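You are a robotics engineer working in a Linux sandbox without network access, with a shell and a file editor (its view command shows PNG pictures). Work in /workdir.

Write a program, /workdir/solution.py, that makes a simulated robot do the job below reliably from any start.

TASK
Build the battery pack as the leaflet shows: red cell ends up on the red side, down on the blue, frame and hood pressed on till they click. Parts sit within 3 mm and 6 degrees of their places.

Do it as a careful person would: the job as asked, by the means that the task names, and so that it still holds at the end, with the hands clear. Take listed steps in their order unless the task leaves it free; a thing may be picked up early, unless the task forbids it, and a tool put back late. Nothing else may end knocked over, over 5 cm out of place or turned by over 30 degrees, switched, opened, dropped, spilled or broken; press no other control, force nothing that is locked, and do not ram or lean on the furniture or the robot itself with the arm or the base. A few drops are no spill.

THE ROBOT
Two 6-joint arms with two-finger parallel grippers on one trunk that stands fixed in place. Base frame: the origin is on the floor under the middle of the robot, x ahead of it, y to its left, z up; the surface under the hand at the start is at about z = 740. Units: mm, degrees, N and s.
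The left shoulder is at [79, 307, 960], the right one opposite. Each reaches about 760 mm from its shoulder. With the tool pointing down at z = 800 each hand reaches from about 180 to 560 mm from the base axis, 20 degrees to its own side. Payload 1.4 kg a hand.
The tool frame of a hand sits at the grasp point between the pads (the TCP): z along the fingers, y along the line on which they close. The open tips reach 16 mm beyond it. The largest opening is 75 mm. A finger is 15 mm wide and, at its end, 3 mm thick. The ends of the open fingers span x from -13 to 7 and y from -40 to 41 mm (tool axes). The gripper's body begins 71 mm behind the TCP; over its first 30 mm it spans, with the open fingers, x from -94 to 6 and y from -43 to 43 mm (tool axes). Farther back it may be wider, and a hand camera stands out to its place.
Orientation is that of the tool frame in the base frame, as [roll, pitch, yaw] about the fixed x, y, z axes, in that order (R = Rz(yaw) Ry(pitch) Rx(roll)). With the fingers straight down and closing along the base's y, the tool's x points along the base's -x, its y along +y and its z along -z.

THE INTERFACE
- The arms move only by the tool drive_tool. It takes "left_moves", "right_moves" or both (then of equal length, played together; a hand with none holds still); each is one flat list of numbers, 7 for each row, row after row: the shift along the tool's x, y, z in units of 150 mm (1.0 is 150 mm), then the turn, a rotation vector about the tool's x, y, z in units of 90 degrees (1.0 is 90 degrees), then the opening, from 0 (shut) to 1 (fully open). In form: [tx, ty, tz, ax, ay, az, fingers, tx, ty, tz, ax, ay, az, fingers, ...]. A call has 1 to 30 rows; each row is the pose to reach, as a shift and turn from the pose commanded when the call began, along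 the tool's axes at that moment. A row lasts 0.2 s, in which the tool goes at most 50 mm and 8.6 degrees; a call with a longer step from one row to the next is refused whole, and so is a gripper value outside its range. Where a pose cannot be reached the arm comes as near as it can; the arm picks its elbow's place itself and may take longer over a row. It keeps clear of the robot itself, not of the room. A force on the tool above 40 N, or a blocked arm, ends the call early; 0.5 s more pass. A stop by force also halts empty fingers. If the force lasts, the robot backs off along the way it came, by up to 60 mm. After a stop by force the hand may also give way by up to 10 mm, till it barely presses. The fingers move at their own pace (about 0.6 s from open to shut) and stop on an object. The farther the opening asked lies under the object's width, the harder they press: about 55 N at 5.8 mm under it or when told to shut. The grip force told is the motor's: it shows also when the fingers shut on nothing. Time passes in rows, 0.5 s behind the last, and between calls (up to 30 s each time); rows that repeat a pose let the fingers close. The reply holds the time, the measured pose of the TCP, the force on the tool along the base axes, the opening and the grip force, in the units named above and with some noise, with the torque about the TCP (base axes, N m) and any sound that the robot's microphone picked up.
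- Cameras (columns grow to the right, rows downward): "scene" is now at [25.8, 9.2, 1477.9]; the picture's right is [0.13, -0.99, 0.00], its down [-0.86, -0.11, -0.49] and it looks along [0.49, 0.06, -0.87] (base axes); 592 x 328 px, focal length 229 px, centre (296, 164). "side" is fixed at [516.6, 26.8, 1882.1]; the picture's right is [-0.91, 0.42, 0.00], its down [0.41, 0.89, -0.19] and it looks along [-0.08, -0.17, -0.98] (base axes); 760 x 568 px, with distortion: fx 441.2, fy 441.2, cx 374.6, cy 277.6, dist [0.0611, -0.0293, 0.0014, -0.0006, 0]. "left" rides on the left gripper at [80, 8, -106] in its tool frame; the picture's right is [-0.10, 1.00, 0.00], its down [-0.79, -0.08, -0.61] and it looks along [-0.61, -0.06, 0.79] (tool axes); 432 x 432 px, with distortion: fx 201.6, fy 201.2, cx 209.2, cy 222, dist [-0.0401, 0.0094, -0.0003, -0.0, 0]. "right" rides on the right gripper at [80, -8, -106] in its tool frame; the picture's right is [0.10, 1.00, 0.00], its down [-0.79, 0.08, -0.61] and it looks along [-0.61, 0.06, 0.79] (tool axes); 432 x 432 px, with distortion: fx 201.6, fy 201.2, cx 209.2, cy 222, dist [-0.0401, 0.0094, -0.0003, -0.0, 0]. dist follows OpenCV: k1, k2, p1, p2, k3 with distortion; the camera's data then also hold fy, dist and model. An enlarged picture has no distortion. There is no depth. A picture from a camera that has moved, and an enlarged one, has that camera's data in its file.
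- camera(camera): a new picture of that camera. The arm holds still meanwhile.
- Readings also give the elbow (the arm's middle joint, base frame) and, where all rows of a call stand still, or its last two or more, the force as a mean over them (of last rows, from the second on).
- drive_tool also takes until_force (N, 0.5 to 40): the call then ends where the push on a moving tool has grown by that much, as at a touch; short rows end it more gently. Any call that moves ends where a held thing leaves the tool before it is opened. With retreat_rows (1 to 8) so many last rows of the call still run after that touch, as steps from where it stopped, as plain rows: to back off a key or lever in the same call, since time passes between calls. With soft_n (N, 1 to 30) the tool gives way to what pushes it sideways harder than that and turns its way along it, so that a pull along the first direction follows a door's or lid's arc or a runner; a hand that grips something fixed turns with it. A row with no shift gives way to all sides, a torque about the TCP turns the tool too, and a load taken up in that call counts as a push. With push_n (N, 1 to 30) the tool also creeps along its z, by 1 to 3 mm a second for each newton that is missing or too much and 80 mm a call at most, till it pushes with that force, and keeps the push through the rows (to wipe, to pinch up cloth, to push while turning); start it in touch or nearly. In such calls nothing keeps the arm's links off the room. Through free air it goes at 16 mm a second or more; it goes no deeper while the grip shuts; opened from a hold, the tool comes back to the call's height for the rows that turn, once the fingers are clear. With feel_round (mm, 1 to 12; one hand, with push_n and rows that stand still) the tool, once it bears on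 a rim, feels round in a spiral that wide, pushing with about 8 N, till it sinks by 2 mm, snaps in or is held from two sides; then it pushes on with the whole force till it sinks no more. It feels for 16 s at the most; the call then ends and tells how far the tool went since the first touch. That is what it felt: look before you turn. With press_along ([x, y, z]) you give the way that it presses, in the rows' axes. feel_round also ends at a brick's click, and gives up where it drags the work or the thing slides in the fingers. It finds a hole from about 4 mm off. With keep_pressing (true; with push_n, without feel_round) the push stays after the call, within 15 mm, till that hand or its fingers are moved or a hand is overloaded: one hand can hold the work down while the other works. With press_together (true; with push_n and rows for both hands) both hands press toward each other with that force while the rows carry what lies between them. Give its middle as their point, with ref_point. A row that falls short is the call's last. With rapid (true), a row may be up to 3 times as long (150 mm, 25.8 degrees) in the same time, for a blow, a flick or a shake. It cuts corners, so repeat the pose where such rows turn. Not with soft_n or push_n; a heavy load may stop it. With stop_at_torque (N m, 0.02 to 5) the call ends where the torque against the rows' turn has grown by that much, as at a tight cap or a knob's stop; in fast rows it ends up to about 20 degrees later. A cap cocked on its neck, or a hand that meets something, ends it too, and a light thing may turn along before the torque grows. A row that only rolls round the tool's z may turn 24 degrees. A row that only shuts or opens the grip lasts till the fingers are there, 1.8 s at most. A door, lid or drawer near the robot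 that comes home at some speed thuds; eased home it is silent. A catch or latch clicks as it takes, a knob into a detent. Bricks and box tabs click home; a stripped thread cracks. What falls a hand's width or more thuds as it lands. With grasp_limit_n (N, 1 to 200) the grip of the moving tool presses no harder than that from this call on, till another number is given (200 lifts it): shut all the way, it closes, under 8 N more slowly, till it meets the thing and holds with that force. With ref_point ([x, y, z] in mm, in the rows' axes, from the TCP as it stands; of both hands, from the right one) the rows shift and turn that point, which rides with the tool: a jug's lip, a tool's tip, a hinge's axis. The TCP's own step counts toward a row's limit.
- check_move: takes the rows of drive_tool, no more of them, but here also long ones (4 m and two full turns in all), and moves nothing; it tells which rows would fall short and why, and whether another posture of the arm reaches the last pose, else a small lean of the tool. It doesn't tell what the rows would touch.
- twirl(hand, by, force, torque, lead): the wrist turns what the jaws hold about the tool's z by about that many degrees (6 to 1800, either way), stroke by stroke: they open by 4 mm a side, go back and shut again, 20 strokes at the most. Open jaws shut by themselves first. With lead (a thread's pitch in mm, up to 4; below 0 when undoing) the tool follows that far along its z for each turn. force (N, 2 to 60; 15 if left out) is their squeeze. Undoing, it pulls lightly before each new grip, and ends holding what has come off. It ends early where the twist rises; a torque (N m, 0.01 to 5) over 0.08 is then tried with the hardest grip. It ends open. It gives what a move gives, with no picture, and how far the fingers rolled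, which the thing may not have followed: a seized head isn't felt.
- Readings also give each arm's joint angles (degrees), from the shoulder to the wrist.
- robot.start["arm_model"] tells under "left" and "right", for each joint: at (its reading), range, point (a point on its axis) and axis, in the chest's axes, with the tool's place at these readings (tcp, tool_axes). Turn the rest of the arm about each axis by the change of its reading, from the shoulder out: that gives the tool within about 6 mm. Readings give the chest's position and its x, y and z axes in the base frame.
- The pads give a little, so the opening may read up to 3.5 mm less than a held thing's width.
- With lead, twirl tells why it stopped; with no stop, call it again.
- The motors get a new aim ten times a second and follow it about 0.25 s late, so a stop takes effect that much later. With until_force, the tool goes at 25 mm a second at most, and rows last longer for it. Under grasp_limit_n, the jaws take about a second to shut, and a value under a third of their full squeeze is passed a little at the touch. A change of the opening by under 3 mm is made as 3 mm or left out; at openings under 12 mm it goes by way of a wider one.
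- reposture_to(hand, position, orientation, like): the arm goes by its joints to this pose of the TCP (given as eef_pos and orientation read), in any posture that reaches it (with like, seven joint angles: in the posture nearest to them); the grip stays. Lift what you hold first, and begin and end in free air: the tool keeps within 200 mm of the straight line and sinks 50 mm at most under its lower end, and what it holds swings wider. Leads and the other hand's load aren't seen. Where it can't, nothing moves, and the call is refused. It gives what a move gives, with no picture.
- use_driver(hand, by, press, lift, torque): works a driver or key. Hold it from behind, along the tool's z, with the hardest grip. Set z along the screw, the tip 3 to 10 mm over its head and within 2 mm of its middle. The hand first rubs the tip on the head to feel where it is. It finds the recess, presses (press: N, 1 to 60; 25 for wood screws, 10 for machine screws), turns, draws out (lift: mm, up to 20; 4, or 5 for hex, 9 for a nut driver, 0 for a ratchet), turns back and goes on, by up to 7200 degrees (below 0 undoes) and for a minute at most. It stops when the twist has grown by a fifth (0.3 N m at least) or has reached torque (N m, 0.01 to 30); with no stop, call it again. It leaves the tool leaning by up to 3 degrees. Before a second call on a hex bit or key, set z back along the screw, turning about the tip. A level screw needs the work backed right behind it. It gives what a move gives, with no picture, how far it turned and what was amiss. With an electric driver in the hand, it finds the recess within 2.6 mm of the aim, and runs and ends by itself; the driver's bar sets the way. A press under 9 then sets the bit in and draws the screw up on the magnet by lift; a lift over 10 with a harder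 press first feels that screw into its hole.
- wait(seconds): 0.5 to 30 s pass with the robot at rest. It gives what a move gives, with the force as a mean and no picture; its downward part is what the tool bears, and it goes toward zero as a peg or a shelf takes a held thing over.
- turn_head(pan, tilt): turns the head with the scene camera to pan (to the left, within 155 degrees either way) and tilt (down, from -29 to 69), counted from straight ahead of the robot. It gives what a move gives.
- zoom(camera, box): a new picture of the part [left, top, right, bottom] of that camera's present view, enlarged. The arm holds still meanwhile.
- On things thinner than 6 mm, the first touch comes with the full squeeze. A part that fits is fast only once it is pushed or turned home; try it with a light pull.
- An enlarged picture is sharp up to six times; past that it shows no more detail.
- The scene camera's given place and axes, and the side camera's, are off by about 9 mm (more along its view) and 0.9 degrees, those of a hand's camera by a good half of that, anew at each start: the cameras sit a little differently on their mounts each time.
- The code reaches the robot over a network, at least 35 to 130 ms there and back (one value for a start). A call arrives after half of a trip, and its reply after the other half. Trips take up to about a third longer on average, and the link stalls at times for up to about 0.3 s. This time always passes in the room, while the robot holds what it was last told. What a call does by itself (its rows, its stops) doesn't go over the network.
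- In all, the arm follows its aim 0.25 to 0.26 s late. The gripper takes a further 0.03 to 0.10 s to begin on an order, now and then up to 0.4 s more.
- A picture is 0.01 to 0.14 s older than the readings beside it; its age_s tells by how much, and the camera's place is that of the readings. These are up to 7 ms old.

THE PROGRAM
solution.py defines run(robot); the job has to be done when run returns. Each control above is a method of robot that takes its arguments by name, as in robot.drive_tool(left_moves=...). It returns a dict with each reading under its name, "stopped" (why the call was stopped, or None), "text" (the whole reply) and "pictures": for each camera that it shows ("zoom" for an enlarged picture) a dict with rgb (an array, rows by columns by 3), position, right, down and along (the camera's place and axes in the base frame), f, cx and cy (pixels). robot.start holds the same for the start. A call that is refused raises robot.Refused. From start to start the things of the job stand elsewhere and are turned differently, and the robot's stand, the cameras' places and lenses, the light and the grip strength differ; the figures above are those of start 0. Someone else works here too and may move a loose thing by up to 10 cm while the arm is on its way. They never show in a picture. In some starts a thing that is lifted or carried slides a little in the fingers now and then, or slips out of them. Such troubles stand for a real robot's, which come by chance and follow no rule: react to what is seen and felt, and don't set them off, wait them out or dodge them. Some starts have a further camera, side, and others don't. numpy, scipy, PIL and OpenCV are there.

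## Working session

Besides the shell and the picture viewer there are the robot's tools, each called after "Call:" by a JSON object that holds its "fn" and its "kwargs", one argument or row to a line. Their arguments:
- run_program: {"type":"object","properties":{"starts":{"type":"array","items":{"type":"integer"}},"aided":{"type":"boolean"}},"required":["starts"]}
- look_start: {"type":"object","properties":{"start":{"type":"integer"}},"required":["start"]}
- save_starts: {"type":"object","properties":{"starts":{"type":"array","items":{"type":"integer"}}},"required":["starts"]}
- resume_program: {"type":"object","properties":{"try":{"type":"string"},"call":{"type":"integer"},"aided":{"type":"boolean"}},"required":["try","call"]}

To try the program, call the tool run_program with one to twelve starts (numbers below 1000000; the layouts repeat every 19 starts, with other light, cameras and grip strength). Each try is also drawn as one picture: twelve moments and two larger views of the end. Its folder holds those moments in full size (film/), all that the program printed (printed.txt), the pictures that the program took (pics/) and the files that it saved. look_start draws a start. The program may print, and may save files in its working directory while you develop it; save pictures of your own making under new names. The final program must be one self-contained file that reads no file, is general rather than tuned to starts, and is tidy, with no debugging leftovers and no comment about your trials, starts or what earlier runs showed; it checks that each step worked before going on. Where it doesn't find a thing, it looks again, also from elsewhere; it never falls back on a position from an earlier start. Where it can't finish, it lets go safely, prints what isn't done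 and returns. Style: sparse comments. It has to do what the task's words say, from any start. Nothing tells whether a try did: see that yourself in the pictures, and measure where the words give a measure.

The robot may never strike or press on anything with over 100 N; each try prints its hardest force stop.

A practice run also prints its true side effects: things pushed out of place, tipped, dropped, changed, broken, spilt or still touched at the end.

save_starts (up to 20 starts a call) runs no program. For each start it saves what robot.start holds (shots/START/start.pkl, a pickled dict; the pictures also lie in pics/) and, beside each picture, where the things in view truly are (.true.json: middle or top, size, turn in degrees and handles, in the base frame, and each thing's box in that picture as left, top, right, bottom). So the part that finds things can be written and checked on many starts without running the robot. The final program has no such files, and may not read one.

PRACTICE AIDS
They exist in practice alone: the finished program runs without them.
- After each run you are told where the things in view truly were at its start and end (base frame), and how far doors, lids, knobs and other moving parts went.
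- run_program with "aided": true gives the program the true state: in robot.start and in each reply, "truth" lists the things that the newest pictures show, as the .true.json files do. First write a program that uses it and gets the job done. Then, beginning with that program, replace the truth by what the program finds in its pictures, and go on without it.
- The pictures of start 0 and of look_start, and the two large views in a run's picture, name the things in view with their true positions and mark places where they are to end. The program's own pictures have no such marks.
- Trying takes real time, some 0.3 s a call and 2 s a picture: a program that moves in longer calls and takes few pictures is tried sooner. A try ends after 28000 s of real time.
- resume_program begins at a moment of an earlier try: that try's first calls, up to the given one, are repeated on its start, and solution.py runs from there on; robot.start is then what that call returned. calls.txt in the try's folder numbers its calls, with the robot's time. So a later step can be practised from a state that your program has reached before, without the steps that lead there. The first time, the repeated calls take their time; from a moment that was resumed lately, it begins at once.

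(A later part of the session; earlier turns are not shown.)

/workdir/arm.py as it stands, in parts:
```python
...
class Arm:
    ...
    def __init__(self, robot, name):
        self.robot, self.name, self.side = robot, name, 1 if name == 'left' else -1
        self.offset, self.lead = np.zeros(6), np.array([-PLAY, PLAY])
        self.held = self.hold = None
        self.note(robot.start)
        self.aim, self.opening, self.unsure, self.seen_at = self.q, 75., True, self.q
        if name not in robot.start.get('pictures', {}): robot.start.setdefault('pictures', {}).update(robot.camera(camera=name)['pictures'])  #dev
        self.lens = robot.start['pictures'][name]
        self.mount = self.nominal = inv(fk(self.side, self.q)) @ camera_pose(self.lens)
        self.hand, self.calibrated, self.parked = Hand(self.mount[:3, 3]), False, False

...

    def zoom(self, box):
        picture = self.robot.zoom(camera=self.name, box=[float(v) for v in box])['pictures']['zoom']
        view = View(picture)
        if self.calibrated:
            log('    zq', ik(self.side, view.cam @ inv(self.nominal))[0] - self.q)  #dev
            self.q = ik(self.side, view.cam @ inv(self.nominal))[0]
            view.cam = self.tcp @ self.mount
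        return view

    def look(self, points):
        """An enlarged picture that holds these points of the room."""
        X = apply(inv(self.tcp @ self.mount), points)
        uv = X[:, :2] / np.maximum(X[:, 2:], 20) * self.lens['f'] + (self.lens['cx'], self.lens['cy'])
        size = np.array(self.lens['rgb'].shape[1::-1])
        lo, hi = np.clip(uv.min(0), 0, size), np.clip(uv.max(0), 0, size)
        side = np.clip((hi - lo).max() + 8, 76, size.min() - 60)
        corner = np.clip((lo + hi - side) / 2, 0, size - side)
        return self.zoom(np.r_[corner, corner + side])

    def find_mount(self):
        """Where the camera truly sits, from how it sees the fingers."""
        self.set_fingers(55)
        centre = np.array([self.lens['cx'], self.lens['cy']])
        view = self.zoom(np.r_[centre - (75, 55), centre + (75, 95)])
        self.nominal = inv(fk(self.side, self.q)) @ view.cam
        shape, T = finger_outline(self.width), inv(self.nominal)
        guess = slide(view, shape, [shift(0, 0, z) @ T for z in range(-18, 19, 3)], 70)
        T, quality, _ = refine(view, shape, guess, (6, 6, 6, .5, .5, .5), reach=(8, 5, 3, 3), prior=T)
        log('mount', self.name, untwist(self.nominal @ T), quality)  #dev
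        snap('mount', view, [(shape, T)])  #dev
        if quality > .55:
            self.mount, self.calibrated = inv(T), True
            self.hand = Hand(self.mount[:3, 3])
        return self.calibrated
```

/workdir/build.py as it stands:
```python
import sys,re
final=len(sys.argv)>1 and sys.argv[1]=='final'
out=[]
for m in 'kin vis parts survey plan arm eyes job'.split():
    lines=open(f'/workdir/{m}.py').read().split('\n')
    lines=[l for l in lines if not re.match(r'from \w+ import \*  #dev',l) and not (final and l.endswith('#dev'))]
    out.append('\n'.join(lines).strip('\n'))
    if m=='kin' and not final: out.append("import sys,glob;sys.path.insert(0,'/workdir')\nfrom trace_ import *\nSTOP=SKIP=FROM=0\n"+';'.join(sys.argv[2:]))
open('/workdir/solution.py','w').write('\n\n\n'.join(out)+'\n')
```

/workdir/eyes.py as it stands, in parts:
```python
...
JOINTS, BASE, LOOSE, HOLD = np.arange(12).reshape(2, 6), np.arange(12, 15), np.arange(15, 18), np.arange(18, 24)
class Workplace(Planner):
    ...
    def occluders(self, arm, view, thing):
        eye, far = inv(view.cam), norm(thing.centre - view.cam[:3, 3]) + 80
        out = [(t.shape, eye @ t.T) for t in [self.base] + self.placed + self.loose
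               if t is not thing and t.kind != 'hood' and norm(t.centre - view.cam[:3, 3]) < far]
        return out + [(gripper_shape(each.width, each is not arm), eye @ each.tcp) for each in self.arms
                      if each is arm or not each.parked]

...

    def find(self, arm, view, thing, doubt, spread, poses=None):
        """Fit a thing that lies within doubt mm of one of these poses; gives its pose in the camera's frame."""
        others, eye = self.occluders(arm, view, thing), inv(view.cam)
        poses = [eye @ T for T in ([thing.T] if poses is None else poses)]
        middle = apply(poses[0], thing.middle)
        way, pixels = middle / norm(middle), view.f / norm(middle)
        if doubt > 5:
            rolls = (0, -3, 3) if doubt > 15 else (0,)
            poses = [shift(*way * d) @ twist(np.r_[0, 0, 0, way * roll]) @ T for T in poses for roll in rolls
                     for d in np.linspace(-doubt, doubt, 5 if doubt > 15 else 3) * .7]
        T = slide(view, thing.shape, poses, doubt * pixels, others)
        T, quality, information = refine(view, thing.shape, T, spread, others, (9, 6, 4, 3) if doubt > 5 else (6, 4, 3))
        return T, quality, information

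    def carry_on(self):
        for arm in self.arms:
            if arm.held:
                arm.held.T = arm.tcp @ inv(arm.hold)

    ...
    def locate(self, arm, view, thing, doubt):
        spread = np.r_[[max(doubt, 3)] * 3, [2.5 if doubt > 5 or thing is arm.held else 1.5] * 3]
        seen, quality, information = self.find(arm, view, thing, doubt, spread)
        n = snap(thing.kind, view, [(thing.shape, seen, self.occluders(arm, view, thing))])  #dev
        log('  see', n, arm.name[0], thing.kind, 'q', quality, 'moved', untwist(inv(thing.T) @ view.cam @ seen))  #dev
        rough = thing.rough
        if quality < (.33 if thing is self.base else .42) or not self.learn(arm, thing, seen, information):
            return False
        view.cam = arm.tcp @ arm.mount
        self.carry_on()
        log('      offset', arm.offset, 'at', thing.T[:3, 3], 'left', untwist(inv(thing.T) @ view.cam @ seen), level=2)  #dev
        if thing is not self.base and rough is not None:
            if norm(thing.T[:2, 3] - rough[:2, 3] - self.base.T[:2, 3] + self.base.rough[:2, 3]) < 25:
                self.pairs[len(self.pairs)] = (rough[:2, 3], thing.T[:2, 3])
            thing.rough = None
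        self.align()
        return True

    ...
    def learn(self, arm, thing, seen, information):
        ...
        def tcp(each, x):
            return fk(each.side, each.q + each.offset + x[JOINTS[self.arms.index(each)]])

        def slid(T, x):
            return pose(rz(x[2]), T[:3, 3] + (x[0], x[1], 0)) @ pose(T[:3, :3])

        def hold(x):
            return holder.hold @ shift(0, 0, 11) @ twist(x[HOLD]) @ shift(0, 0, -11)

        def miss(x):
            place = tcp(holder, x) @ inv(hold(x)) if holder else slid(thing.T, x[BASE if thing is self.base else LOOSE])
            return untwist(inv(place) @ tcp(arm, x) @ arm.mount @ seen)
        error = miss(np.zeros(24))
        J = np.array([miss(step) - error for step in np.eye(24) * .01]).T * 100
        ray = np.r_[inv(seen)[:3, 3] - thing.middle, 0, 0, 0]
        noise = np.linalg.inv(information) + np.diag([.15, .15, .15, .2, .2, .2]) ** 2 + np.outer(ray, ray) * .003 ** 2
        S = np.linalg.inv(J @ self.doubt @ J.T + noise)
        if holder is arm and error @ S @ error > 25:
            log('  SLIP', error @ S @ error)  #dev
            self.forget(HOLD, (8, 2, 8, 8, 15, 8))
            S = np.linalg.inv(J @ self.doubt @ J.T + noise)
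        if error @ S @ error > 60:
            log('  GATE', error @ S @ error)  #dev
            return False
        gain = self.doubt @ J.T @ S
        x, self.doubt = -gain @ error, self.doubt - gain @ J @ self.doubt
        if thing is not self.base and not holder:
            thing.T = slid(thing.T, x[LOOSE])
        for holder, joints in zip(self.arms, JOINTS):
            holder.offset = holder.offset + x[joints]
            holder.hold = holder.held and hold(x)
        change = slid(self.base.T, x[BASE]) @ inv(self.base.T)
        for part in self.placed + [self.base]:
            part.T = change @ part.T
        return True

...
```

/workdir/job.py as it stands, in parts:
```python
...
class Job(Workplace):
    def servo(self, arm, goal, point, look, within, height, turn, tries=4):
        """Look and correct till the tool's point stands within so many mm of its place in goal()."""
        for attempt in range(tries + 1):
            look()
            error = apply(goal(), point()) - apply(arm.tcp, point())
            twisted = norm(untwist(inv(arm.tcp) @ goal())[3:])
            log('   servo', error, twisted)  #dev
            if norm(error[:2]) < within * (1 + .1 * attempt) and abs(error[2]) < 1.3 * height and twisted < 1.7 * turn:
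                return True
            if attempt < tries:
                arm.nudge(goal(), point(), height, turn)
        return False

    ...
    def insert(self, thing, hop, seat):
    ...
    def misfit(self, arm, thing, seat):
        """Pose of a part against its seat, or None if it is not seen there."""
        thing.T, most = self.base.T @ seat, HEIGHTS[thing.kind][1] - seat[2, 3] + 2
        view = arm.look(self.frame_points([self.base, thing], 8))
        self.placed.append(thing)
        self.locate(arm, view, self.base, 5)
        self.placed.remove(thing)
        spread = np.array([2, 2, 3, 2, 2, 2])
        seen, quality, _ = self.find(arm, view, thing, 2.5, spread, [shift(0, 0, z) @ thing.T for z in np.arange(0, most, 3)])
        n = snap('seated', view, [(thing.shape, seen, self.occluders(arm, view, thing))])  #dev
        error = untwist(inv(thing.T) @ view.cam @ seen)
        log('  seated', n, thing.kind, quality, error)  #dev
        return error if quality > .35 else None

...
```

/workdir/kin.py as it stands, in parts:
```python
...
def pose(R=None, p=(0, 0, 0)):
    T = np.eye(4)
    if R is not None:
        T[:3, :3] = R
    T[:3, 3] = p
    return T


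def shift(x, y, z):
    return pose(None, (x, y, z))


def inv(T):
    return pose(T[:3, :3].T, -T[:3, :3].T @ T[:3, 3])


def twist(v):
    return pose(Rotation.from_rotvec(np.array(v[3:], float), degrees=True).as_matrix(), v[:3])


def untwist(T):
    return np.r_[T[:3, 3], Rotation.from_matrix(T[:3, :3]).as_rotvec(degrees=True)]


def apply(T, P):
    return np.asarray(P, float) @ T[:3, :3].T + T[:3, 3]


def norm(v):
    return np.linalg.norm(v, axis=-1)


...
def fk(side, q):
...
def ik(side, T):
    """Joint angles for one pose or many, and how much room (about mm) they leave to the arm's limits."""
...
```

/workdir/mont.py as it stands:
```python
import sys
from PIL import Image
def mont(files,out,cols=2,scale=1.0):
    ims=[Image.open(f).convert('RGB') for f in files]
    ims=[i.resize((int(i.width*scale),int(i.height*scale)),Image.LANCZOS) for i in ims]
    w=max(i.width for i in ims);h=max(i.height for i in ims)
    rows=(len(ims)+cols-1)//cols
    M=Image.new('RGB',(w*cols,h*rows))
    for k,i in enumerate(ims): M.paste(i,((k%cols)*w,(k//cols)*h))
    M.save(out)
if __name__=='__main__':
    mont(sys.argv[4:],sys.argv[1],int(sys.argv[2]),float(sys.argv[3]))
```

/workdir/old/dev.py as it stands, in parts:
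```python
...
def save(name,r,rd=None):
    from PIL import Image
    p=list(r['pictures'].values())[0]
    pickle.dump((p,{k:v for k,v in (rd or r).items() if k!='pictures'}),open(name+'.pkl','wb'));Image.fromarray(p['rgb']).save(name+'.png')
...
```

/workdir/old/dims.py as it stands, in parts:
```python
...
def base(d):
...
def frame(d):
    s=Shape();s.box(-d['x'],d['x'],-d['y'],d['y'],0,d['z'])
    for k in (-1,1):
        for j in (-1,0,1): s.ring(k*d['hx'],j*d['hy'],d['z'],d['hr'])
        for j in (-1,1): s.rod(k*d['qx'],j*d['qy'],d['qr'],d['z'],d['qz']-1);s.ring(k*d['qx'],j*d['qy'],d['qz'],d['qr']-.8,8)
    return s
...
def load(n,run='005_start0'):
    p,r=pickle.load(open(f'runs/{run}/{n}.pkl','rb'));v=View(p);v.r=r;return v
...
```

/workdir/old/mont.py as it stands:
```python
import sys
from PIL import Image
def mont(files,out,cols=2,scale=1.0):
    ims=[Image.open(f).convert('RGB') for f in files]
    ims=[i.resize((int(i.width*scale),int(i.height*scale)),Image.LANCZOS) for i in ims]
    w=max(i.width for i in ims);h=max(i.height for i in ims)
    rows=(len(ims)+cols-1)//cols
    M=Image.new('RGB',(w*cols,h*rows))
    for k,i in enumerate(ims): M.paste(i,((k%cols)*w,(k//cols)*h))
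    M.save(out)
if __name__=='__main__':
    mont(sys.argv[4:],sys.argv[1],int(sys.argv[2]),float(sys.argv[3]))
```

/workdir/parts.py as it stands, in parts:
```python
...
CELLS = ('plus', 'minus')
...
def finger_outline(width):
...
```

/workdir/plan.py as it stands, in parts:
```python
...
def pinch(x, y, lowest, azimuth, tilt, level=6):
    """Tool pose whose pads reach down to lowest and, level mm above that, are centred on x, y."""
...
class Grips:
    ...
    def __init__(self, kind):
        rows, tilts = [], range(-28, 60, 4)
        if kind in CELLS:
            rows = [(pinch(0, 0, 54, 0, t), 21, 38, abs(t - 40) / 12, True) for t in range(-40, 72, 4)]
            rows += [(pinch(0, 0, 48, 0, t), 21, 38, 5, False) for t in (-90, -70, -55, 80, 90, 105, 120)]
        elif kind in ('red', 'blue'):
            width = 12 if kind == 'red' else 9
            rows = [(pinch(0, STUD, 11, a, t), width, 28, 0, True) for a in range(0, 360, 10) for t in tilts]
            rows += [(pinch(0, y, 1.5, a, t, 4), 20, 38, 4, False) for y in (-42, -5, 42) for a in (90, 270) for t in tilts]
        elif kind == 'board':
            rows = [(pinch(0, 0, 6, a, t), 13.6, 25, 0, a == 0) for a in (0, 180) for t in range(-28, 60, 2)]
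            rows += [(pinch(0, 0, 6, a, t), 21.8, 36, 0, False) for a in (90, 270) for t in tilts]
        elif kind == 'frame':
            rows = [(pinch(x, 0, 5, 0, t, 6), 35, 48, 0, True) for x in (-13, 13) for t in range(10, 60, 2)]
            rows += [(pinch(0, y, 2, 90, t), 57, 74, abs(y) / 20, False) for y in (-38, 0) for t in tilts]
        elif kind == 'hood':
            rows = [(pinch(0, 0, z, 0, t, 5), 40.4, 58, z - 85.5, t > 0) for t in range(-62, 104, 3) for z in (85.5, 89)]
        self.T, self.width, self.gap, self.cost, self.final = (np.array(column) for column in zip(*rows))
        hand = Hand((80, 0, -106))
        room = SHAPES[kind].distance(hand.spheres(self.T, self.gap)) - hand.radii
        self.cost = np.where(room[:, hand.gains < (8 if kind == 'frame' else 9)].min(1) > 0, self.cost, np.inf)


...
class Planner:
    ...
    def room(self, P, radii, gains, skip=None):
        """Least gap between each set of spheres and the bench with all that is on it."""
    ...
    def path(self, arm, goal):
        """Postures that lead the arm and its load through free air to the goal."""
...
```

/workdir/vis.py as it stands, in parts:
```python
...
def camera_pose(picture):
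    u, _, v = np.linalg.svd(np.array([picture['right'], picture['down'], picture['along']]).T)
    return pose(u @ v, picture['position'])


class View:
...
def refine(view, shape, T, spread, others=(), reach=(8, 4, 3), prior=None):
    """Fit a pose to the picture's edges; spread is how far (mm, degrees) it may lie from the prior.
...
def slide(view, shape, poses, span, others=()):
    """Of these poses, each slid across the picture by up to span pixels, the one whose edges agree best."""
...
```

```bash
cd /workdir && python3 mont.py /tmp/m.png 2 1 runs/011_start0/s/010_frame.jpg runs/011_start0/s/011_frame.jpg; ls runs/011_start0/film; cat > /tmp/n.py <<'E'
import sys;sys.path.insert(0,'/workdir')
from dev import *
out=[]
for f in sorted(glob.glob('/workdir/runs/005_start0/ser*.pkl'))[:36]:
    pic,r=pickle.load(open(f,'rb'))
    if not out: print([k for k in r if 'right' in k], pic['position'],pic['right'],r['right_eef_pos'],r['right_orientation'],r['right_joint angles'])
    side=-1;n='right'
    T=pose(Rotation.from_euler('xyz',r[n+'_orientation'],degrees=True).as_matrix(),r[n+'_eef_pos'])
    q=ik(side,T)[0];j=np.array(r[n+'_joint angles'])
    M=inv(T)@camera_pose(pic)
    out.append(np.r_[q,j,untwist(M)[:3],Rotation.from_matrix(M[:3,:3]).as_euler('xyz',degrees=True)])
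out=np.array(out);print(out[:8]);print(out[:,13:].std(0))
E
python3 /tmp/n.py
```

```text
00_435s.png
01_435s.png
02_449s.png
03_449s.png
04_449s.png
05_476s.png
06_476s.png
07_502s.png
08_502s.png
09_502s.png
10_524s.png
11_524s.png
['right_eef_pos', 'right_orientation', 'right_ft_force', 'right_ft_torque', 'right_width', 'right_finger_force', 'right_joint angles', 'right_elbow', "right joints allow a turn about the tool's z of"] [459.9 -89.5 900.6] [-0.45  0.89 -0.06] [573.6, -34.4, 859.7] [-179.9, 35.1, -157.6] [27.9, 51.9, 0.0, 61.3, 31.9, 93.2, 4.5]
[[  27.94   51.86   61.34   31.84    3.28    4.54   27.9    51.9     0.     61.3    31.9    93.2     4.5    79.67   -7.8  -105.97  -37.66    0.03   84.47]
 [  28.64   51.9    61.26   32.08    3.21    4.47   28.6    51.9     0.     61.3    32.1    93.2     4.5    79.56   -7.81 -105.96  -37.68   -0.01   84.49]
 [  28.34   51.85   61.29   32.49    3.22    4.4    28.4    51.9     0.     61.2    32.5    93.2     4.5    79.31   -7.32 -105.56  -37.71   -0.01   84.55]
 [  27.59   51.92   61.21   32.5     3.2     4.37   27.6    51.9     0.     61.3    32.5    93.1     4.4    79.38   -7.88 -105.73  -37.72    0.02   84.51]
 [  26.07   51.93   61.22   32.48    3.14    4.43   26.1    51.9     0.     61.2    32.5    93.2     4.4    79.41   -7.63 -105.89  -37.71   -0.03   84.49]
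 [  27.2    51.88   61.28   32.47    3.26    4.46   27.2    51.9     0.     61.3    32.5    93.3     4.4    79.41   -7.63 -105.76  -37.7    -0.     84.49]
 [  27.2    51.98   61.32   32.53    3.19    4.39   27.2    51.9     0.     61.5    32.4    93.2     4.4    79.65   -7.51 -105.76  -37.73   -0.01   84.5 ]
 [  27.22   51.82   61.96   32.05    3.2     4.4    27.2    51.9     0.     61.8    32.2    93.2     4.4    79.43   -7.8  -105.72  -37.59    0.02   84.52]]
[0.15 0.19 0.15 0.03 0.03 0.03]
```

View /tmp/m.png

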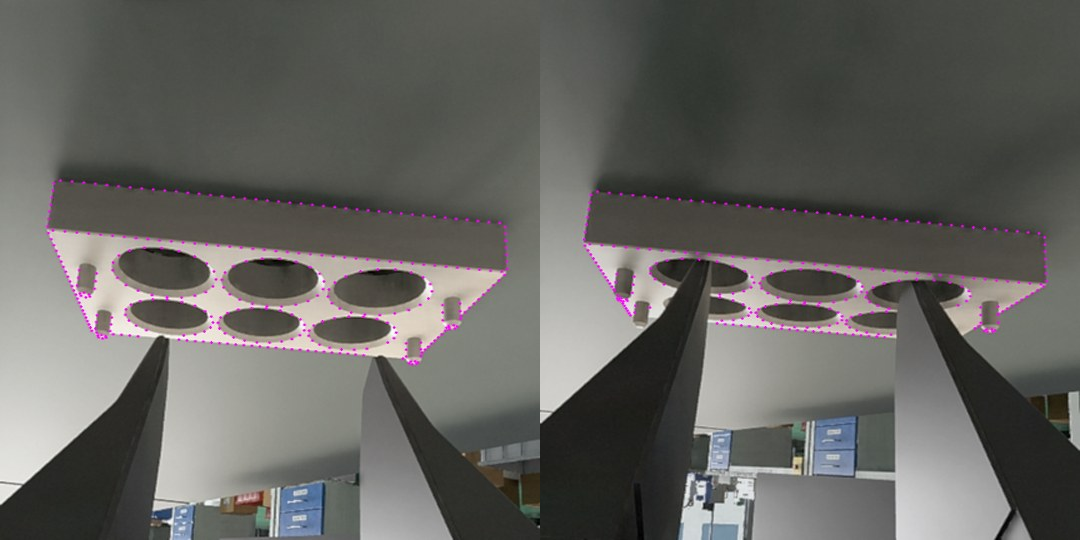

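```bash
cd /workdir && python3 -c "
from PIL import Image
im=Image.open('runs/011_start0/film.png');print(im.size);w,h=im.size
im.crop((0,int(h*.58),w,h)).save('/tmp/m.png')"
```

```text
(1280, 1000)
```

View /tmp/m.png

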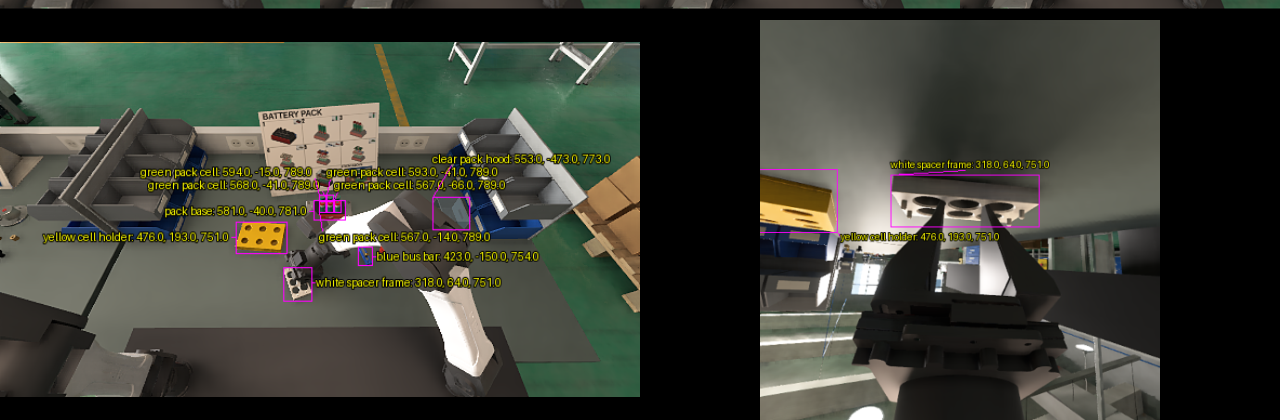

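```bash
cd /workdir && cat > ed.py <<'E'
def sub(fn,a,b,cnt=1):
    s=open('/workdir/'+fn).read()
    assert a in s,(fn,a)
    open('/workdir/'+fn,'w').write(s.replace(a,b,cnt))
def between(fn,a,b,new):
    s=open('/workdir/'+fn).read();i=s.index(a);j=s.index(b,i) if b else len(s)
    open('/workdir/'+fn,'w').write(s[:i]+new+s[j:])
E
python3 - <<'E'
from ed import *
between('arm.py','    def zoom(self, box):','    def look(self','''    def zoom(self, box):
        view = View(self.robot.zoom(camera=self.name, box=[float(v) for v in box])['pictures']['zoom'])
        view.cam = self.tcp @ self.mount
        return view

''')
sub('arm.py',"self.mount = self.nominal = inv","self.mount = inv")
sub('arm.py',"""        self.nominal = inv(fk(self.side, self.q)) @ view.cam
        shape, T = finger_outline(self.width), inv(self.nominal)
""","""        shape, T = finger_outline(self.width), inv(self.mount)
""")
sub('arm.py',"untwist(self.nominal @ T)","untwist(self.mount @ T)")
sub('plan.py',"rows = [(pinch(x, 0, 5, 0, t, 6), 35, 48, 0, True) for x in (-13, 13) for t in range(10, 60, 2)]",
"rows = [(pinch(x, 44, 12.5, a, t, 4), 4, 18, 0, True) for x in (-13, 13) for a in range(0, 360, 15) for t in tilts]")
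sub('plan.py',"self.cost = np.where(room[:, hand.gains < (8 if kind == 'frame' else 9)].min(1) > 0, self.cost, np.inf)","self.cost = np.where(room[:, hand.gains < 8].min(1) > 0, self.cost, np.inf)")
E
python3 tp.py 0; python3 build.py dev STOP=1 SKIP=6 "FROM='009_start0'"
```

```text
0 4s mi:R48(4) mi:R48(4) mi:L48(4) pl:R40(3) pl:L48(4) pl:L44(3) fr:R36(4) bl:R40(4) re:R40(4) bo:R8>R42(4) ho:FAIL[ 553 -473]
```

Call:
{"fn": "resume_program", "kwargs": {
  "try": "009_start0",
  "call": 291
}}

```text
start 0: the program crashed; ended at 573 s after 78 calls; force stops 0; side effects: tp frame is still touched; picture: runs/012_start0/film.png
truly, at the start (base frame, mm): green pack cell middle [613.0, 86.0, 775.0], turned -39.0 degrees; green pack cell middle [519.0, 355.0, 775.0], turned -179.0 degrees; green pack cell middle [417.0, -35.0, 775.0], turned 68.0 degrees; green pack cell middle [500.0, 143.0, 779.0], turned -95.0 degrees; green pack cell middle [454.0, 197.0, 779.0], turned -95.0 degrees; green pack cell middle [508.0, 242.0, 779.0], turned -95.0 degrees; red bus bar middle [463.0, -233.0, 754.0], turned -24.0 degrees; blue bus bar middle [423.0, -150.0, 754.0], turned -162.0 degrees; green circuit board middle [425.0, -397.0, 749.0], turned 97.0 degrees; white spacer frame middle [318.0, 59.0, 749.0], turned -158.0 degrees; clear pack hood middle [553.0, -473.0, 773.0], turned 1.0 degrees; thing middle [521.0, 565.0, 778.0], turned -90.0 degrees; yellow cell holder middle [479.0, 195.0, 751.0], turned -95.0 degrees; thing middle [627.0, 565.0, 778.0], turned -90.0 degrees; thing middle [519.0, -645.0, 779.0], turned -90.0 degrees
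truly, at the end (base frame, mm): green pack cell middle [567.0, -66.0, 789.0], turned -58.0 degrees; green pack cell middle [568.0, -41.0, 789.0], turned 146.0 degrees; green pack cell middle [567.0, -14.0, 789.0], turned 57.0 degrees; green pack cell middle [593.0, -41.0, 789.0], turned -101.0 degrees; green pack cell middle [593.0, -66.0, 789.0], turned -123.0 degrees; green pack cell middle [594.0, -14.0, 789.0], turned -121.0 degrees; red bus bar middle [463.0, -233.0, 754.0], turned -24.0 degrees; blue bus bar middle [423.0, -150.0, 754.0], turned -162.0 degrees; green circuit board middle [425.0, -397.0, 749.0], turned 97.0 degrees; white spacer frame middle [580.0, -40.0, 823.0], turned -89.0 degrees; clear pack hood middle [553.0, -473.0, 773.0], turned 1.0 degrees; pack base middle [580.0, -40.0, 781.0], turned -90.0 degrees; battery pack leaflet middle [785.0, -15.0, 873.0], turned -82.0 degrees; yellow cell holder middle [476.0, 193.0, 751.0], turned -95.0 degrees
Traceback (most recent call last):
  File "solution.py", line 1614, in run
    Job(robot).build()
    ~~~~~~~~~~~~~~~~^^
  File "solution.py", line 1604, in build
    self.insert(thing, hop, seat)
    ~~~~~~~~~~~^^^^^^^^^^^^^^^^^^
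  File "solution.py", line 1512, in insert
    if is_in():
       ~~~~~^^
  File "solution.py", line 1493, in is_in
    look()
    ~~~~^^
  File "solution.py", line 1490, in look
    self.look_at_pack(arm, watcher, doubt)
    ~~~~~~~~~~~~~~~~~^^^^^^^^^^^^^^^^^^^^^
  File "solution.py", line 1457, in look_at_pack
    raise Trouble('the base is not seen')
<run_path>.Trouble: the base is not seen
```

```bash
cd /workdir && cat > lg <<'E'
#!/bin/bash
# lg RUN [from-pattern] : compact log
f=$(ls -d /workdir/runs/$1* | tail -1)/log.txt
if [ -n "$2" ]; then sed -n "/$2/,\$p" $f; else cat $f; fi | grep -v "${V:-offset\|  mv }" | sed 's/  */ /g;s/\[ /[/g' | cut -c1-170
E
chmod +x lg; V=offset ./lg 012 TAKE; ls runs/012_start0/s | tail -8
```

```text
TAKE frame left final q [-22.35 28.38 130.62 -4.1 37.34 52.35] cost 3.83 [510.7]
 mv r dq [-111.16 -48.55 -3.27 44.62 12.12 46.25] err [-0.06 -0.03 -0.27 0.41 0.24 -0.14] lag [-0.11 -0.64 -0.09 0.19 0.11 0.43]
 mv l dq [-107.54 30.46 48.43 -68.97 37.48 52.9 ] err [-0.03 0.15 0.02 -0.22 -0.16 0.01] lag [-0.25 0.55 0.07 -0.05 0.26 0.17]
 see 9 l frame q 0.74 moved [-3.52 1.65 -1.35 -0.36 0.34 -0.5 ]
 mv l dq [-0.61 4.21 1.37 -6.06 0.06 -0.14] err [-0.08 -0.03 0.17 -0.26 -0.04 -0.3 ] lag [-0.19 0.66 -0.09 0.09 0.21 0.04]
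 see 10 l frame q 0.75 moved [-0.11 0.17 -0.43 -0.08 0.13 0.15]
 servo [0.36 0.4 -0.18] 0.13
 mv l dq [0.06 4.28 0.83 -5.17 -0.02 0.1 ] err [0.11 0.39 -0.59 0.76 -0.04 -0.04] lag [0.1 0.26 0.6 -0.81 0.26 0.22]
 see 11 l frame q 0.74 moved [0.4 -1.14 -0.21 -0.08 0.17 0.08]
 servo [0.39 0.26 0.97] 0.67
 gripped 2.30 4
 mv l dq [-0. -8.35 -2.07 10.43 0. -0. ] err [0.12 0.53 -0.33 0.13 0.07 0.15] lag [-0.04 -0.97 -0.29 0.4 -0.36 0.05]
 see 12 l frame q 0.35 moved [-3.13 1.63 0.68 2.36 -0.06 1.41]
 see 13 l frame q 0.53 moved [-6.44 -2.54 0.63 1.68 -1.47 -9.45]
INSERT frame q [-32.38 51.06 68.31 19.59 -16.58 -20.66] [541.6]
 mv l dq [-9.59 29.84 -61.8 16.85 -53.93 -72.11] err [0.12 -0.31 -0.07 -0.01 0.18 0.25] lag [0.03 0.78 0.34 -0.38 0.01 -0.05]
 mv r dq [96.63 55.82 -26.59 -14.95 -35.19 -56.42] err [0.04 -0.39 0.38 0.03 0.2 0.03] lag [0.3 0.86 -0.62 -0.24 -0.36 -0.26]
WATCH [-60.95 -215.85 236.77 1. ] [11.32 45.24 53.8 62.79 -36.64 -59.31]
 see 14 r base q 0.70 moved [-1.07 0.31 -0.16 -0.27 -0.31 0.25]
 see 15 l base q 0.72 moved [-1.54 -0.8 5.48 -0.2 -0.18 0.42]
 see 16 l frame q 0.71 moved [0.04 2.52 -0.4 -1.85 0.22 -5.85]
 SLIP 77.55
 see 17 r base q 0.72 moved [-0.01 0.19 -0.13 0.04 -0.1 -0.03]
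 see 18 r frame q 0.67 moved [-0.62 0. -0.05 0.61 -0.12 0.22]
 mv l dq [-2.17 1.89 -2.16 2.86 -6.19 -5.89] err [0.1 -0.4 0.4 -0.14 0.41 0.45] lag [-0.33 1.01 -1.03 0.67 -0.7 -0.57]
 see 19 l base q 0.76 moved [-1.9 -0.79 -0.98 0.13 0.09 -0.09]
 see 20 l frame q 0.73 moved [1.08 -0.21 -0.32 -0.13 0.11 -0.05]
 see 21 r base q 0.73 moved [-0.1 -0.44 0.04 -0. 0.11 -0.1 ]
 see 22 r frame q 0.68 moved [-0.05 0.88 -0.56 0.5 0.26 0.31]
 servo [-0.67 -1.43 -2.52] 0.14
 mv l dq [0. 0.27 0. -0.16 0.41 -0.1 ] err [-0.12 0.18 -0.62 -0.32 -0.26 -0.13] lag [-0.16 0.61 -0.19 -0.07 0.38 -0.19]
 see 23 l base q 0.76 moved [-0.15 -0.03 0.41 0. 0.05 0.12]
 see 24 l frame q 0.73 moved [0.36 0.17 -0.05 -0.29 -0.04 -0.33]
 see 25 r base q 0.73 moved [-0.19 -0.72 0.19 -0.09 0.1 -0.12]
 see 26 r frame q 0.69 moved [-0.03 0.76 -0.76 0.49 0.2 0.38]
 servo [-3.16 2.54 -3.1 ] 0.68
 mv l dq [0. 0. 0. 0.96 -0.08 0.08] err [-0.11 0.06 0.08 -0.04 -0.43 -0.09] lag [-0.04 0.55 -0.26 0.63 -0.05 0.17]
 see 27 l base q 0.76 moved [-0.18 0.32 -0.14 0.13 -0.09 0.13]
 see 28 l frame q 0.72 moved [1.23 -0.46 -0.22 -0.23 -0.27 -0.25]
 see 29 r base q 0.72 moved [-0.2 -0.62 -0. -0.09 0.09 -0.1 ]
 see 30 r frame q 0.69 moved [-0.24 0.82 -0.55 0.42 0.49 0.37]
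 servo [0.39 -0.23 0.91] 0.45
 mv l dq [0.1 0.15 1.61 -2.24 0.27 0.26] err [0.14 0.14 0.01 0.25 0.13 -0.12] lag [-0.04 0.58 0.3 -0.49 0.1 0.24]
 see 31 l base q 0.77 moved [1.35 1.67 -0.65 0.1 -0.17 0.2 ]
 see 32 l frame q 0.73 moved [1.67 -0.43 -0.28 -0.29 -0.2 -0.28]
 see 33 r base q 0.70 moved [0.6 6.63 -8.07 0.02 -0.98 -0.89]
 GATE 177.21
 see 34 r frame q 0.74 moved [-0.1 0.26 -0.84 0.48 0.34 0.68]
 inserted [-10.79 1.05 -22.01 0. 0.35 0.32] [1. -0.2 0.1]
 push 2.50 moved [-1.03 0.71 -5.55] force [-0.85 0.51 1.34] dq [0.03 -0.04 0.11 0.42 -0.11 -0.17] False
 see 35 l base q 0.25 moved [-0.73 1.08 0.66 1.35 0.2 1.89]
 see 36 l frame q 0.74 moved [2.54 -0.59 -0.01 -0.83 -0.75 -0.16]
 see 37 r base q 0.16 moved [-5.59 -0.83 2.47 0.68 1.12 0.45]
 see 38 r frame q 0.72 moved [0.26 0.54 -0.53 0.35 0.33 0.69]
031_base.jpg
032_frame.jpg
033_base.jpg
034_frame.jpg
035_base.jpg
036_frame.jpg
037_base.jpg
038_frame.jpg
```

```bash
cd /workdir/runs/012_start0/s && python3 /workdir/mont.py /tmp/m.png 3 0.8 012_frame.jpg 013_frame.jpg 028_frame.jpg 029_base.jpg 030_frame.jpg 033_base.jpg
```

```text
(no output)
```

View /tmp/m.png

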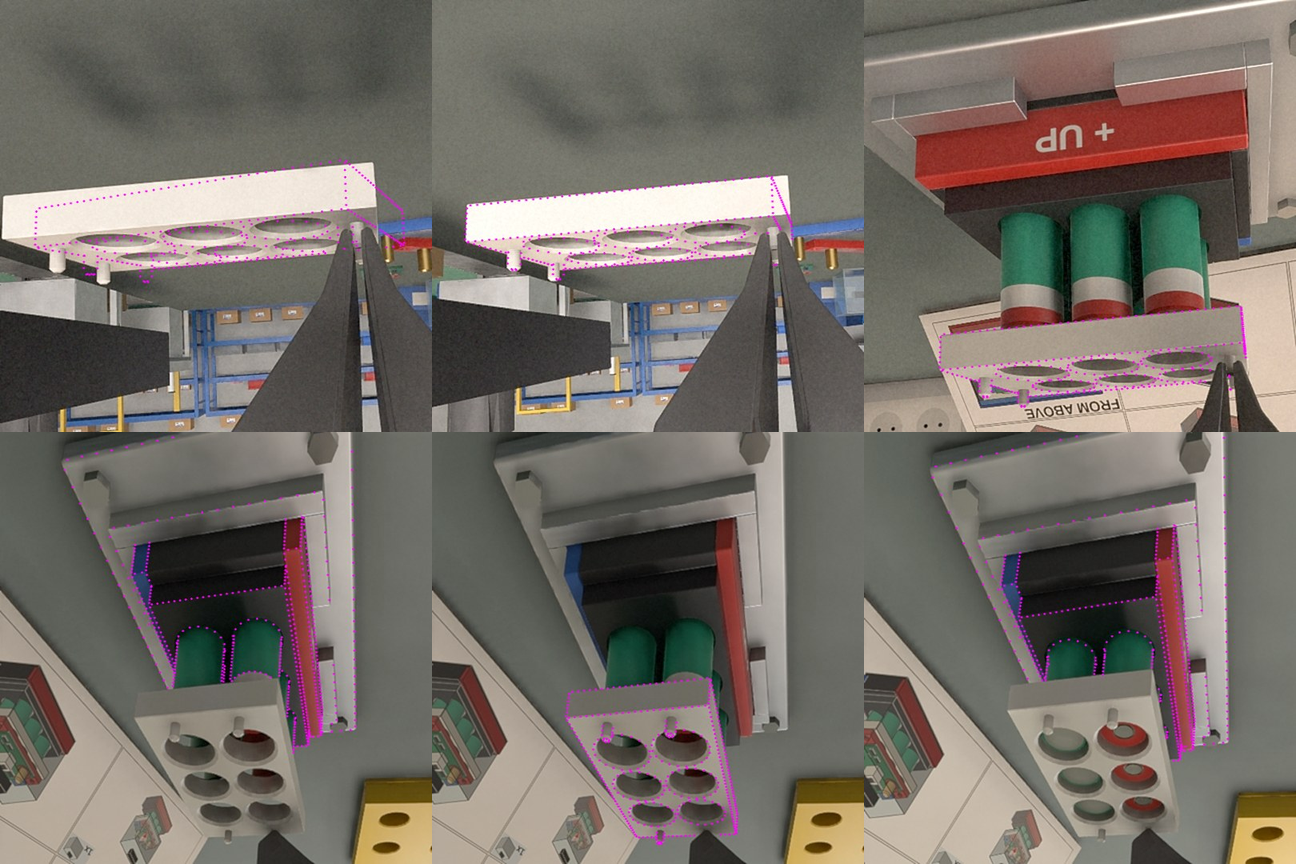

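```bash
cd /workdir && V="  mv " ./lg 012 "see 23 " | grep -v servo | head -26
```

```text
 see 23 l base q 0.76 moved [-0.15 -0.03 0.41 0. 0.05 0.12]
 offset [-0.15 0.32 -0.24 -2.16 -1.93 -1.02] at [593.94 -39.6 740.15] left [-0.15 0.05 0.08 0.02 0.05 0.08]
 see 24 l frame q 0.73 moved [0.36 0.17 -0.05 -0.29 -0.04 -0.33]
 offset [-0.16 0.32 -0.24 -2.16 -1.95 -1.02] at [597.3 -42.86 830.41] left [0.2 0.06 -0.06 -0.15 0. -0.24]
 see 25 r base q 0.73 moved [-0.19 -0.72 0.19 -0.09 0.1 -0.12]
 offset [0.13 0.04 -0.13 -2.34 1.68 2.9 ] at [594.01 -39.55 740.15] left [-0.15 -0.56 0.15 -0.07 0.08 -0.09]
 see 26 r frame q 0.69 moved [-0.03 0.76 -0.76 0.49 0.2 0.38]
 offset [0.15 0.03 -0.15 -2.33 1.73 2.95] at [597.21 -42.69 830.26] left [0.1 0.69 -0.48 0.28 0.1 0.2 ]
 see 27 l base q 0.76 moved [-0.18 0.32 -0.14 0.13 -0.09 0.13]
 offset [-0.14 0.34 -0.3 -2.14 -1.9 -1. ] at [593.99 -39.45 740.15] left [-0.06 0.04 0.05 0.06 -0.09 0.08]
 see 28 l frame q 0.72 moved [1.23 -0.46 -0.22 -0.23 -0.27 -0.25]
 offset [-0.16 0.31 -0.25 -2.17 -1.92 -1. ] at [594.21 -40.13 826.85] left [0.85 -0.29 -0.23 -0.08 -0.03 -0.2 ]
 see 29 r base q 0.72 moved [-0.2 -0.62 -0. -0.09 0.09 -0.1 ]
 offset [0.15 0.04 -0.15 -2.34 1.71 2.95] at [594.02 -39.48 740.15] left [-0.16 -0.5 -0.01 -0.07 0.07 -0.08]
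 see 30 r frame q 0.69 moved [-0.24 0.82 -0.55 0.42 0.49 0.37]
 offset [0.17 0.03 -0.16 -2.34 1.74 2.98] at [593.97 -39.85 826.84] left [0.07 0.69 -0.45 0.25 0.28 0.2 ]
 see 31 l base q 0.77 moved [1.35 1.67 -0.65 0.1 -0.17 0.2 ]
 offset [-0.28 0.25 -0.28 -2.05 -1.82 -1.01] at [594.04 -39.23 740.15] left [0.34 -0.07 -0.15 0.01 -0.13 0.01]
 see 32 l frame q 0.73 moved [1.67 -0.43 -0.28 -0.29 -0.2 -0.28]
 offset [-0.3 0.23 -0.25 -2.07 -1.84 -1.02] at [593.35 -39.99 818.17] left [1.11 -0.32 -0.29 -0.11 -0.01 -0.29]
 see 33 r base q 0.70 moved [0.6 6.63 -8.07 0.02 -0.98 -0.89]
 GATE 177.21
 see 34 r frame q 0.74 moved [-0.1 0.26 -0.84 0.48 0.34 0.68]
 offset [0.19 0.01 -0.18 -2.33 1.8 3.07] at [593.32 -40.12 817.83] left [0. 0.36 -0.41 0.25 0.2 0.33]
 inserted [-10.79 1.05 -22.01 0. 0.35 0.32] [1. -0.2 0.1]
 push 2.50 moved [-1.03 0.71 -5.55] force [-0.85 0.51 1.34] dq [0.03 -0.04 0.11 0.42 -0.11 -0.17] False
```

```bash
cd /workdir && python3 - <<'E'
from ed import *
between('eyes.py','        for holder, joints in zip(self.arms, JOINTS):','        return True','''        if holder:
            holder.hold = hold(x)
        for each, joints in zip(self.arms, JOINTS):
            each.offset = each.offset + x[joints]
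        before, self.base.T = self.base.T, slid(self.base.T, x[BASE])
        for part in self.placed:
            part.T = self.base.T @ inv(before) @ part.T
''')
sub('eyes.py',"x, self.doubt = -gain @ error, self.doubt - gain @ J @ self.doubt","x, keep = -gain @ error, np.eye(24) - gain @ J\n        self.doubt = keep @ self.doubt @ keep.T + gain @ noise @ gain.T")
sub('eyes.py',"* .003 ** 2","* .005 ** 2")
between('eyes.py','    def find(self','    def carry_on','''    def find(self, arm, view, thing, doubt, choices):
        """Fit a thing that lies within doubt mm of a pose in one of these lists; gives its pose in the camera's frame."""
        others, eye = self.occluders(arm, view, thing), inv(view.cam)
        middle = apply(eye, thing.centre)
        way, pixels, best = middle / norm(middle), view.f / norm(middle), (None, -1, None)
        spread = np.r_[[max(doubt, 3)] * 3, [2.5 if doubt > 5 or thing is arm.held else 1.5] * 3]
        for poses in choices:
            poses = [eye @ T for T in poses]
            if doubt > 5:
                rolls = (0, -3, 3) if doubt > 15 else (0,)
                poses = [shift(*way * d) @ twist(np.r_[0, 0, 0, way * roll]) @ T for T in poses for roll in rolls
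                         for d in np.linspace(-doubt, doubt, 5 if doubt > 15 else 3) * .7]
            T = slide(view, thing.shape, poses, doubt * pixels, others)
            fit = refine(view, thing.shape, T, spread, others, (9, 6, 4, 3) if doubt > 5 else (6, 4, 3))
            best = max(best, fit, key=lambda c: c[1])
            if best[1] > .66:
                break
        return best

    @staticmethod
    def swung(arm, thing):
        """Lists of poses to try for a thing: as it is known, then turned ever farther about the fingers or on the bench."""
        pivot = apply(arm.tcp, (0, 0, 11)) if thing is arm.held else thing.centre

        def turned(axis, angles):
            return [shift(*pivot) @ twist(np.r_[0, 0, 0, axis * a]) @ shift(*-pivot) @ thing.T for a in angles]
        choices = [[thing.T]]
        if thing.kind not in CELLS and thing.kind != 'base':
            choices += [turned(thing.T[:3, 2] if thing is arm.held else np.eye(3)[2], (a, -a)) for a in (6, 12, 18, 24)]
        if thing is arm.held:
            choices += [turned(arm.tcp[:3, 1], (a, -a)) for a in (7, 14, 22, 30)]
        return choices

''')
sub('eyes.py',"""        spread = np.r_[[max(doubt, 3)] * 3, [2.5 if doubt > 5 or thing is arm.held else 1.5] * 3]
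        seen, quality, information = self.find(arm, view, thing, doubt, spread)
""","""        seen, quality, information = self.find(arm, view, thing, doubt, self.swung(arm, thing)[:None if doubt > 5 else 1])
""")
sub('job.py',"""        spread = np.array([2, 2, 3, 2, 2, 2])
        seen, quality, _ = self.find(arm, view, thing, 2.5, spread, [shift(0, 0, z) @ thing.T for z in np.arange(0, most, 3)])
""","""        seen, quality, _ = self.find(arm, view, thing, 2.5, [[shift(0, 0, z) @ thing.T for z in np.arange(0, most, 2.5)]])
""")
E
python3 build.py dev STOP=1 SKIP=6 "FROM='009_start0'"
```

```text
(no output)
```

Call:
{"fn": "resume_program", "kwargs": {
  "try": "009_start0",
  "call": 291
}}

```text
start 0: the program crashed; ended at 538 s after 52 calls; force stops 1, the hardest at 40 N; side effects: none; picture: runs/013_start0/film.png
truly, at the start (base frame, mm): green pack cell middle [613.0, 86.0, 775.0], turned -39.0 degrees; green pack cell middle [519.0, 355.0, 775.0], turned -179.0 degrees; green pack cell middle [417.0, -35.0, 775.0], turned 68.0 degrees; green pack cell middle [500.0, 143.0, 779.0], turned -95.0 degrees; green pack cell middle [454.0, 197.0, 779.0], turned -95.0 degrees; green pack cell middle [508.0, 242.0, 779.0], turned -95.0 degrees; red bus bar middle [463.0, -233.0, 754.0], turned -24.0 degrees; blue bus bar middle [423.0, -150.0, 754.0], turned -162.0 degrees; green circuit board middle [425.0, -397.0, 749.0], turned 97.0 degrees; white spacer frame middle [318.0, 59.0, 749.0], turned -158.0 degrees; clear pack hood middle [553.0, -473.0, 773.0], turned 1.0 degrees; thing middle [521.0, 565.0, 778.0], turned -90.0 degrees; yellow cell holder middle [479.0, 195.0, 751.0], turned -95.0 degrees; thing middle [627.0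, 565.0, 778.0], turned -90.0 degrees; thing middle [519.0, -645.0, 779.0], turned -90.0 degrees
truly, at the end (base frame, mm): green pack cell middle [567.0, -66.0, 789.0], turned -58.0 degrees; green pack cell middle [568.0, -41.0, 789.0], turned 146.0 degrees; green pack cell middle [567.0, -14.0, 789.0], turned 57.0 degrees; green pack cell middle [593.0, -41.0, 789.0], turned -101.0 degrees; green pack cell middle [593.0, -66.0, 789.0], turned -123.0 degrees; green pack cell middle [594.0, -15.0, 789.0], turned -121.0 degrees; red bus bar middle [463.0, -233.0, 754.0], turned -24.0 degrees; blue bus bar middle [423.0, -150.0, 754.0], turned -162.0 degrees; green circuit board middle [425.0, -397.0, 749.0], turned 97.0 degrees; white spacer frame middle [318.0, 58.0, 749.0], turned -158.0 degrees; clear pack hood middle [553.0, -473.0, 773.0], turned 1.0 degrees; yellow cell holder middle [476.0, 193.0, 751.0], turned -95.0 degrees; pack base middle [581.0, -40.0, 781.0], turned -90.0 degrees; battery pack leaflet middle [785.0, -15.0, 873.0], turned -82.0 degrees
Traceback (most recent call last):
  File "solution.py", line 1633, in run
    Job(robot).build()
    ~~~~~~~~~~~~~~~~^^
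  File "solution.py", line 1621, in build
    self.take(thing, hop)
    ~~~~~~~~~^^^^^^^^^^^^
  File "solution.py", line 1451, in take
    arm.set_fingers(0)
    ~~~~~~~~~~~~~~~^^^
  File "solution.py", line 1134, in set_fingers
    self.drive([self.aim] * 4, opening)
    ~~~~~~~~~~^^^^^^^^^^^^^^^^^^^^^^^^^
  File "solution.py", line 1050, in drive
    raise Trouble('the %s arm was stopped' % self.name)
<run_path>.Trouble: the left arm was stopped
```

```bash
cd /workdir && V=offset ./lg 013 TAKE; cd runs/013_start0/s;  python3 /workdir/mont.py /tmp/m.png 2 1 $(ls | tail -1) ../film/11*
```

```text
TAKE frame left final q [-22.34 28.39 130.59 -4.09 37.34 52.35] cost 3.83 [511.7]
 mv r dq [-111.12 -48.79 -3.08 44.74 12.29 46.39] err [-0.11 -0.31 -0.4 0.18 0.27 0.13] lag [-0.06 -0.42 -0.07 0.42 -0.07 0.08]
 mv l dq [-107.5 30.09 48.87 -68.93 37.56 52.86] err [0.13 0.05 0.14 0.01 0.03 0.06] lag [-0.44 0.34 0.2 -0.33 0.1 0.1 ]
 see 9 l frame q 0.74 moved [-3.76 1.57 -1.55 -0.4 0.35 -0.64]
 mv l dq [-0.78 4.4 1.13 -6.19 -0.1 -0.04] err [-0.28 -0.2 -0.16 0.29 -0.23 0.04] lag [-0.09 0.57 0.44 -0.61 -0.16 0.09]
 see 10 l frame q 0.73 moved [-0.08 0.24 -0.36 -0.12 0.12 0.22]
 servo [-0.31 1.31 -1.43] 0.48
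 mv l dq [0.25 4.36 1.25 -5.8 0.12 -0.32] err [0.01 -0.09 0.08 -0.06 -0.02 0.06] lag [0.17 0.55 0.27 -0.39 0.14 -0.28]
 see 11 l frame q 0.74 moved [0.25 -1.27 -0.12 -0.02 0.24 0.11]
 servo [0.93 0.76 -0.4 ] 0.17
 TEXT 538.10 stopped in row 1 (left hand): the force on the tool passed its limit at 40 N (the readings are from after the stop); the commanded pose is now the measured o
```

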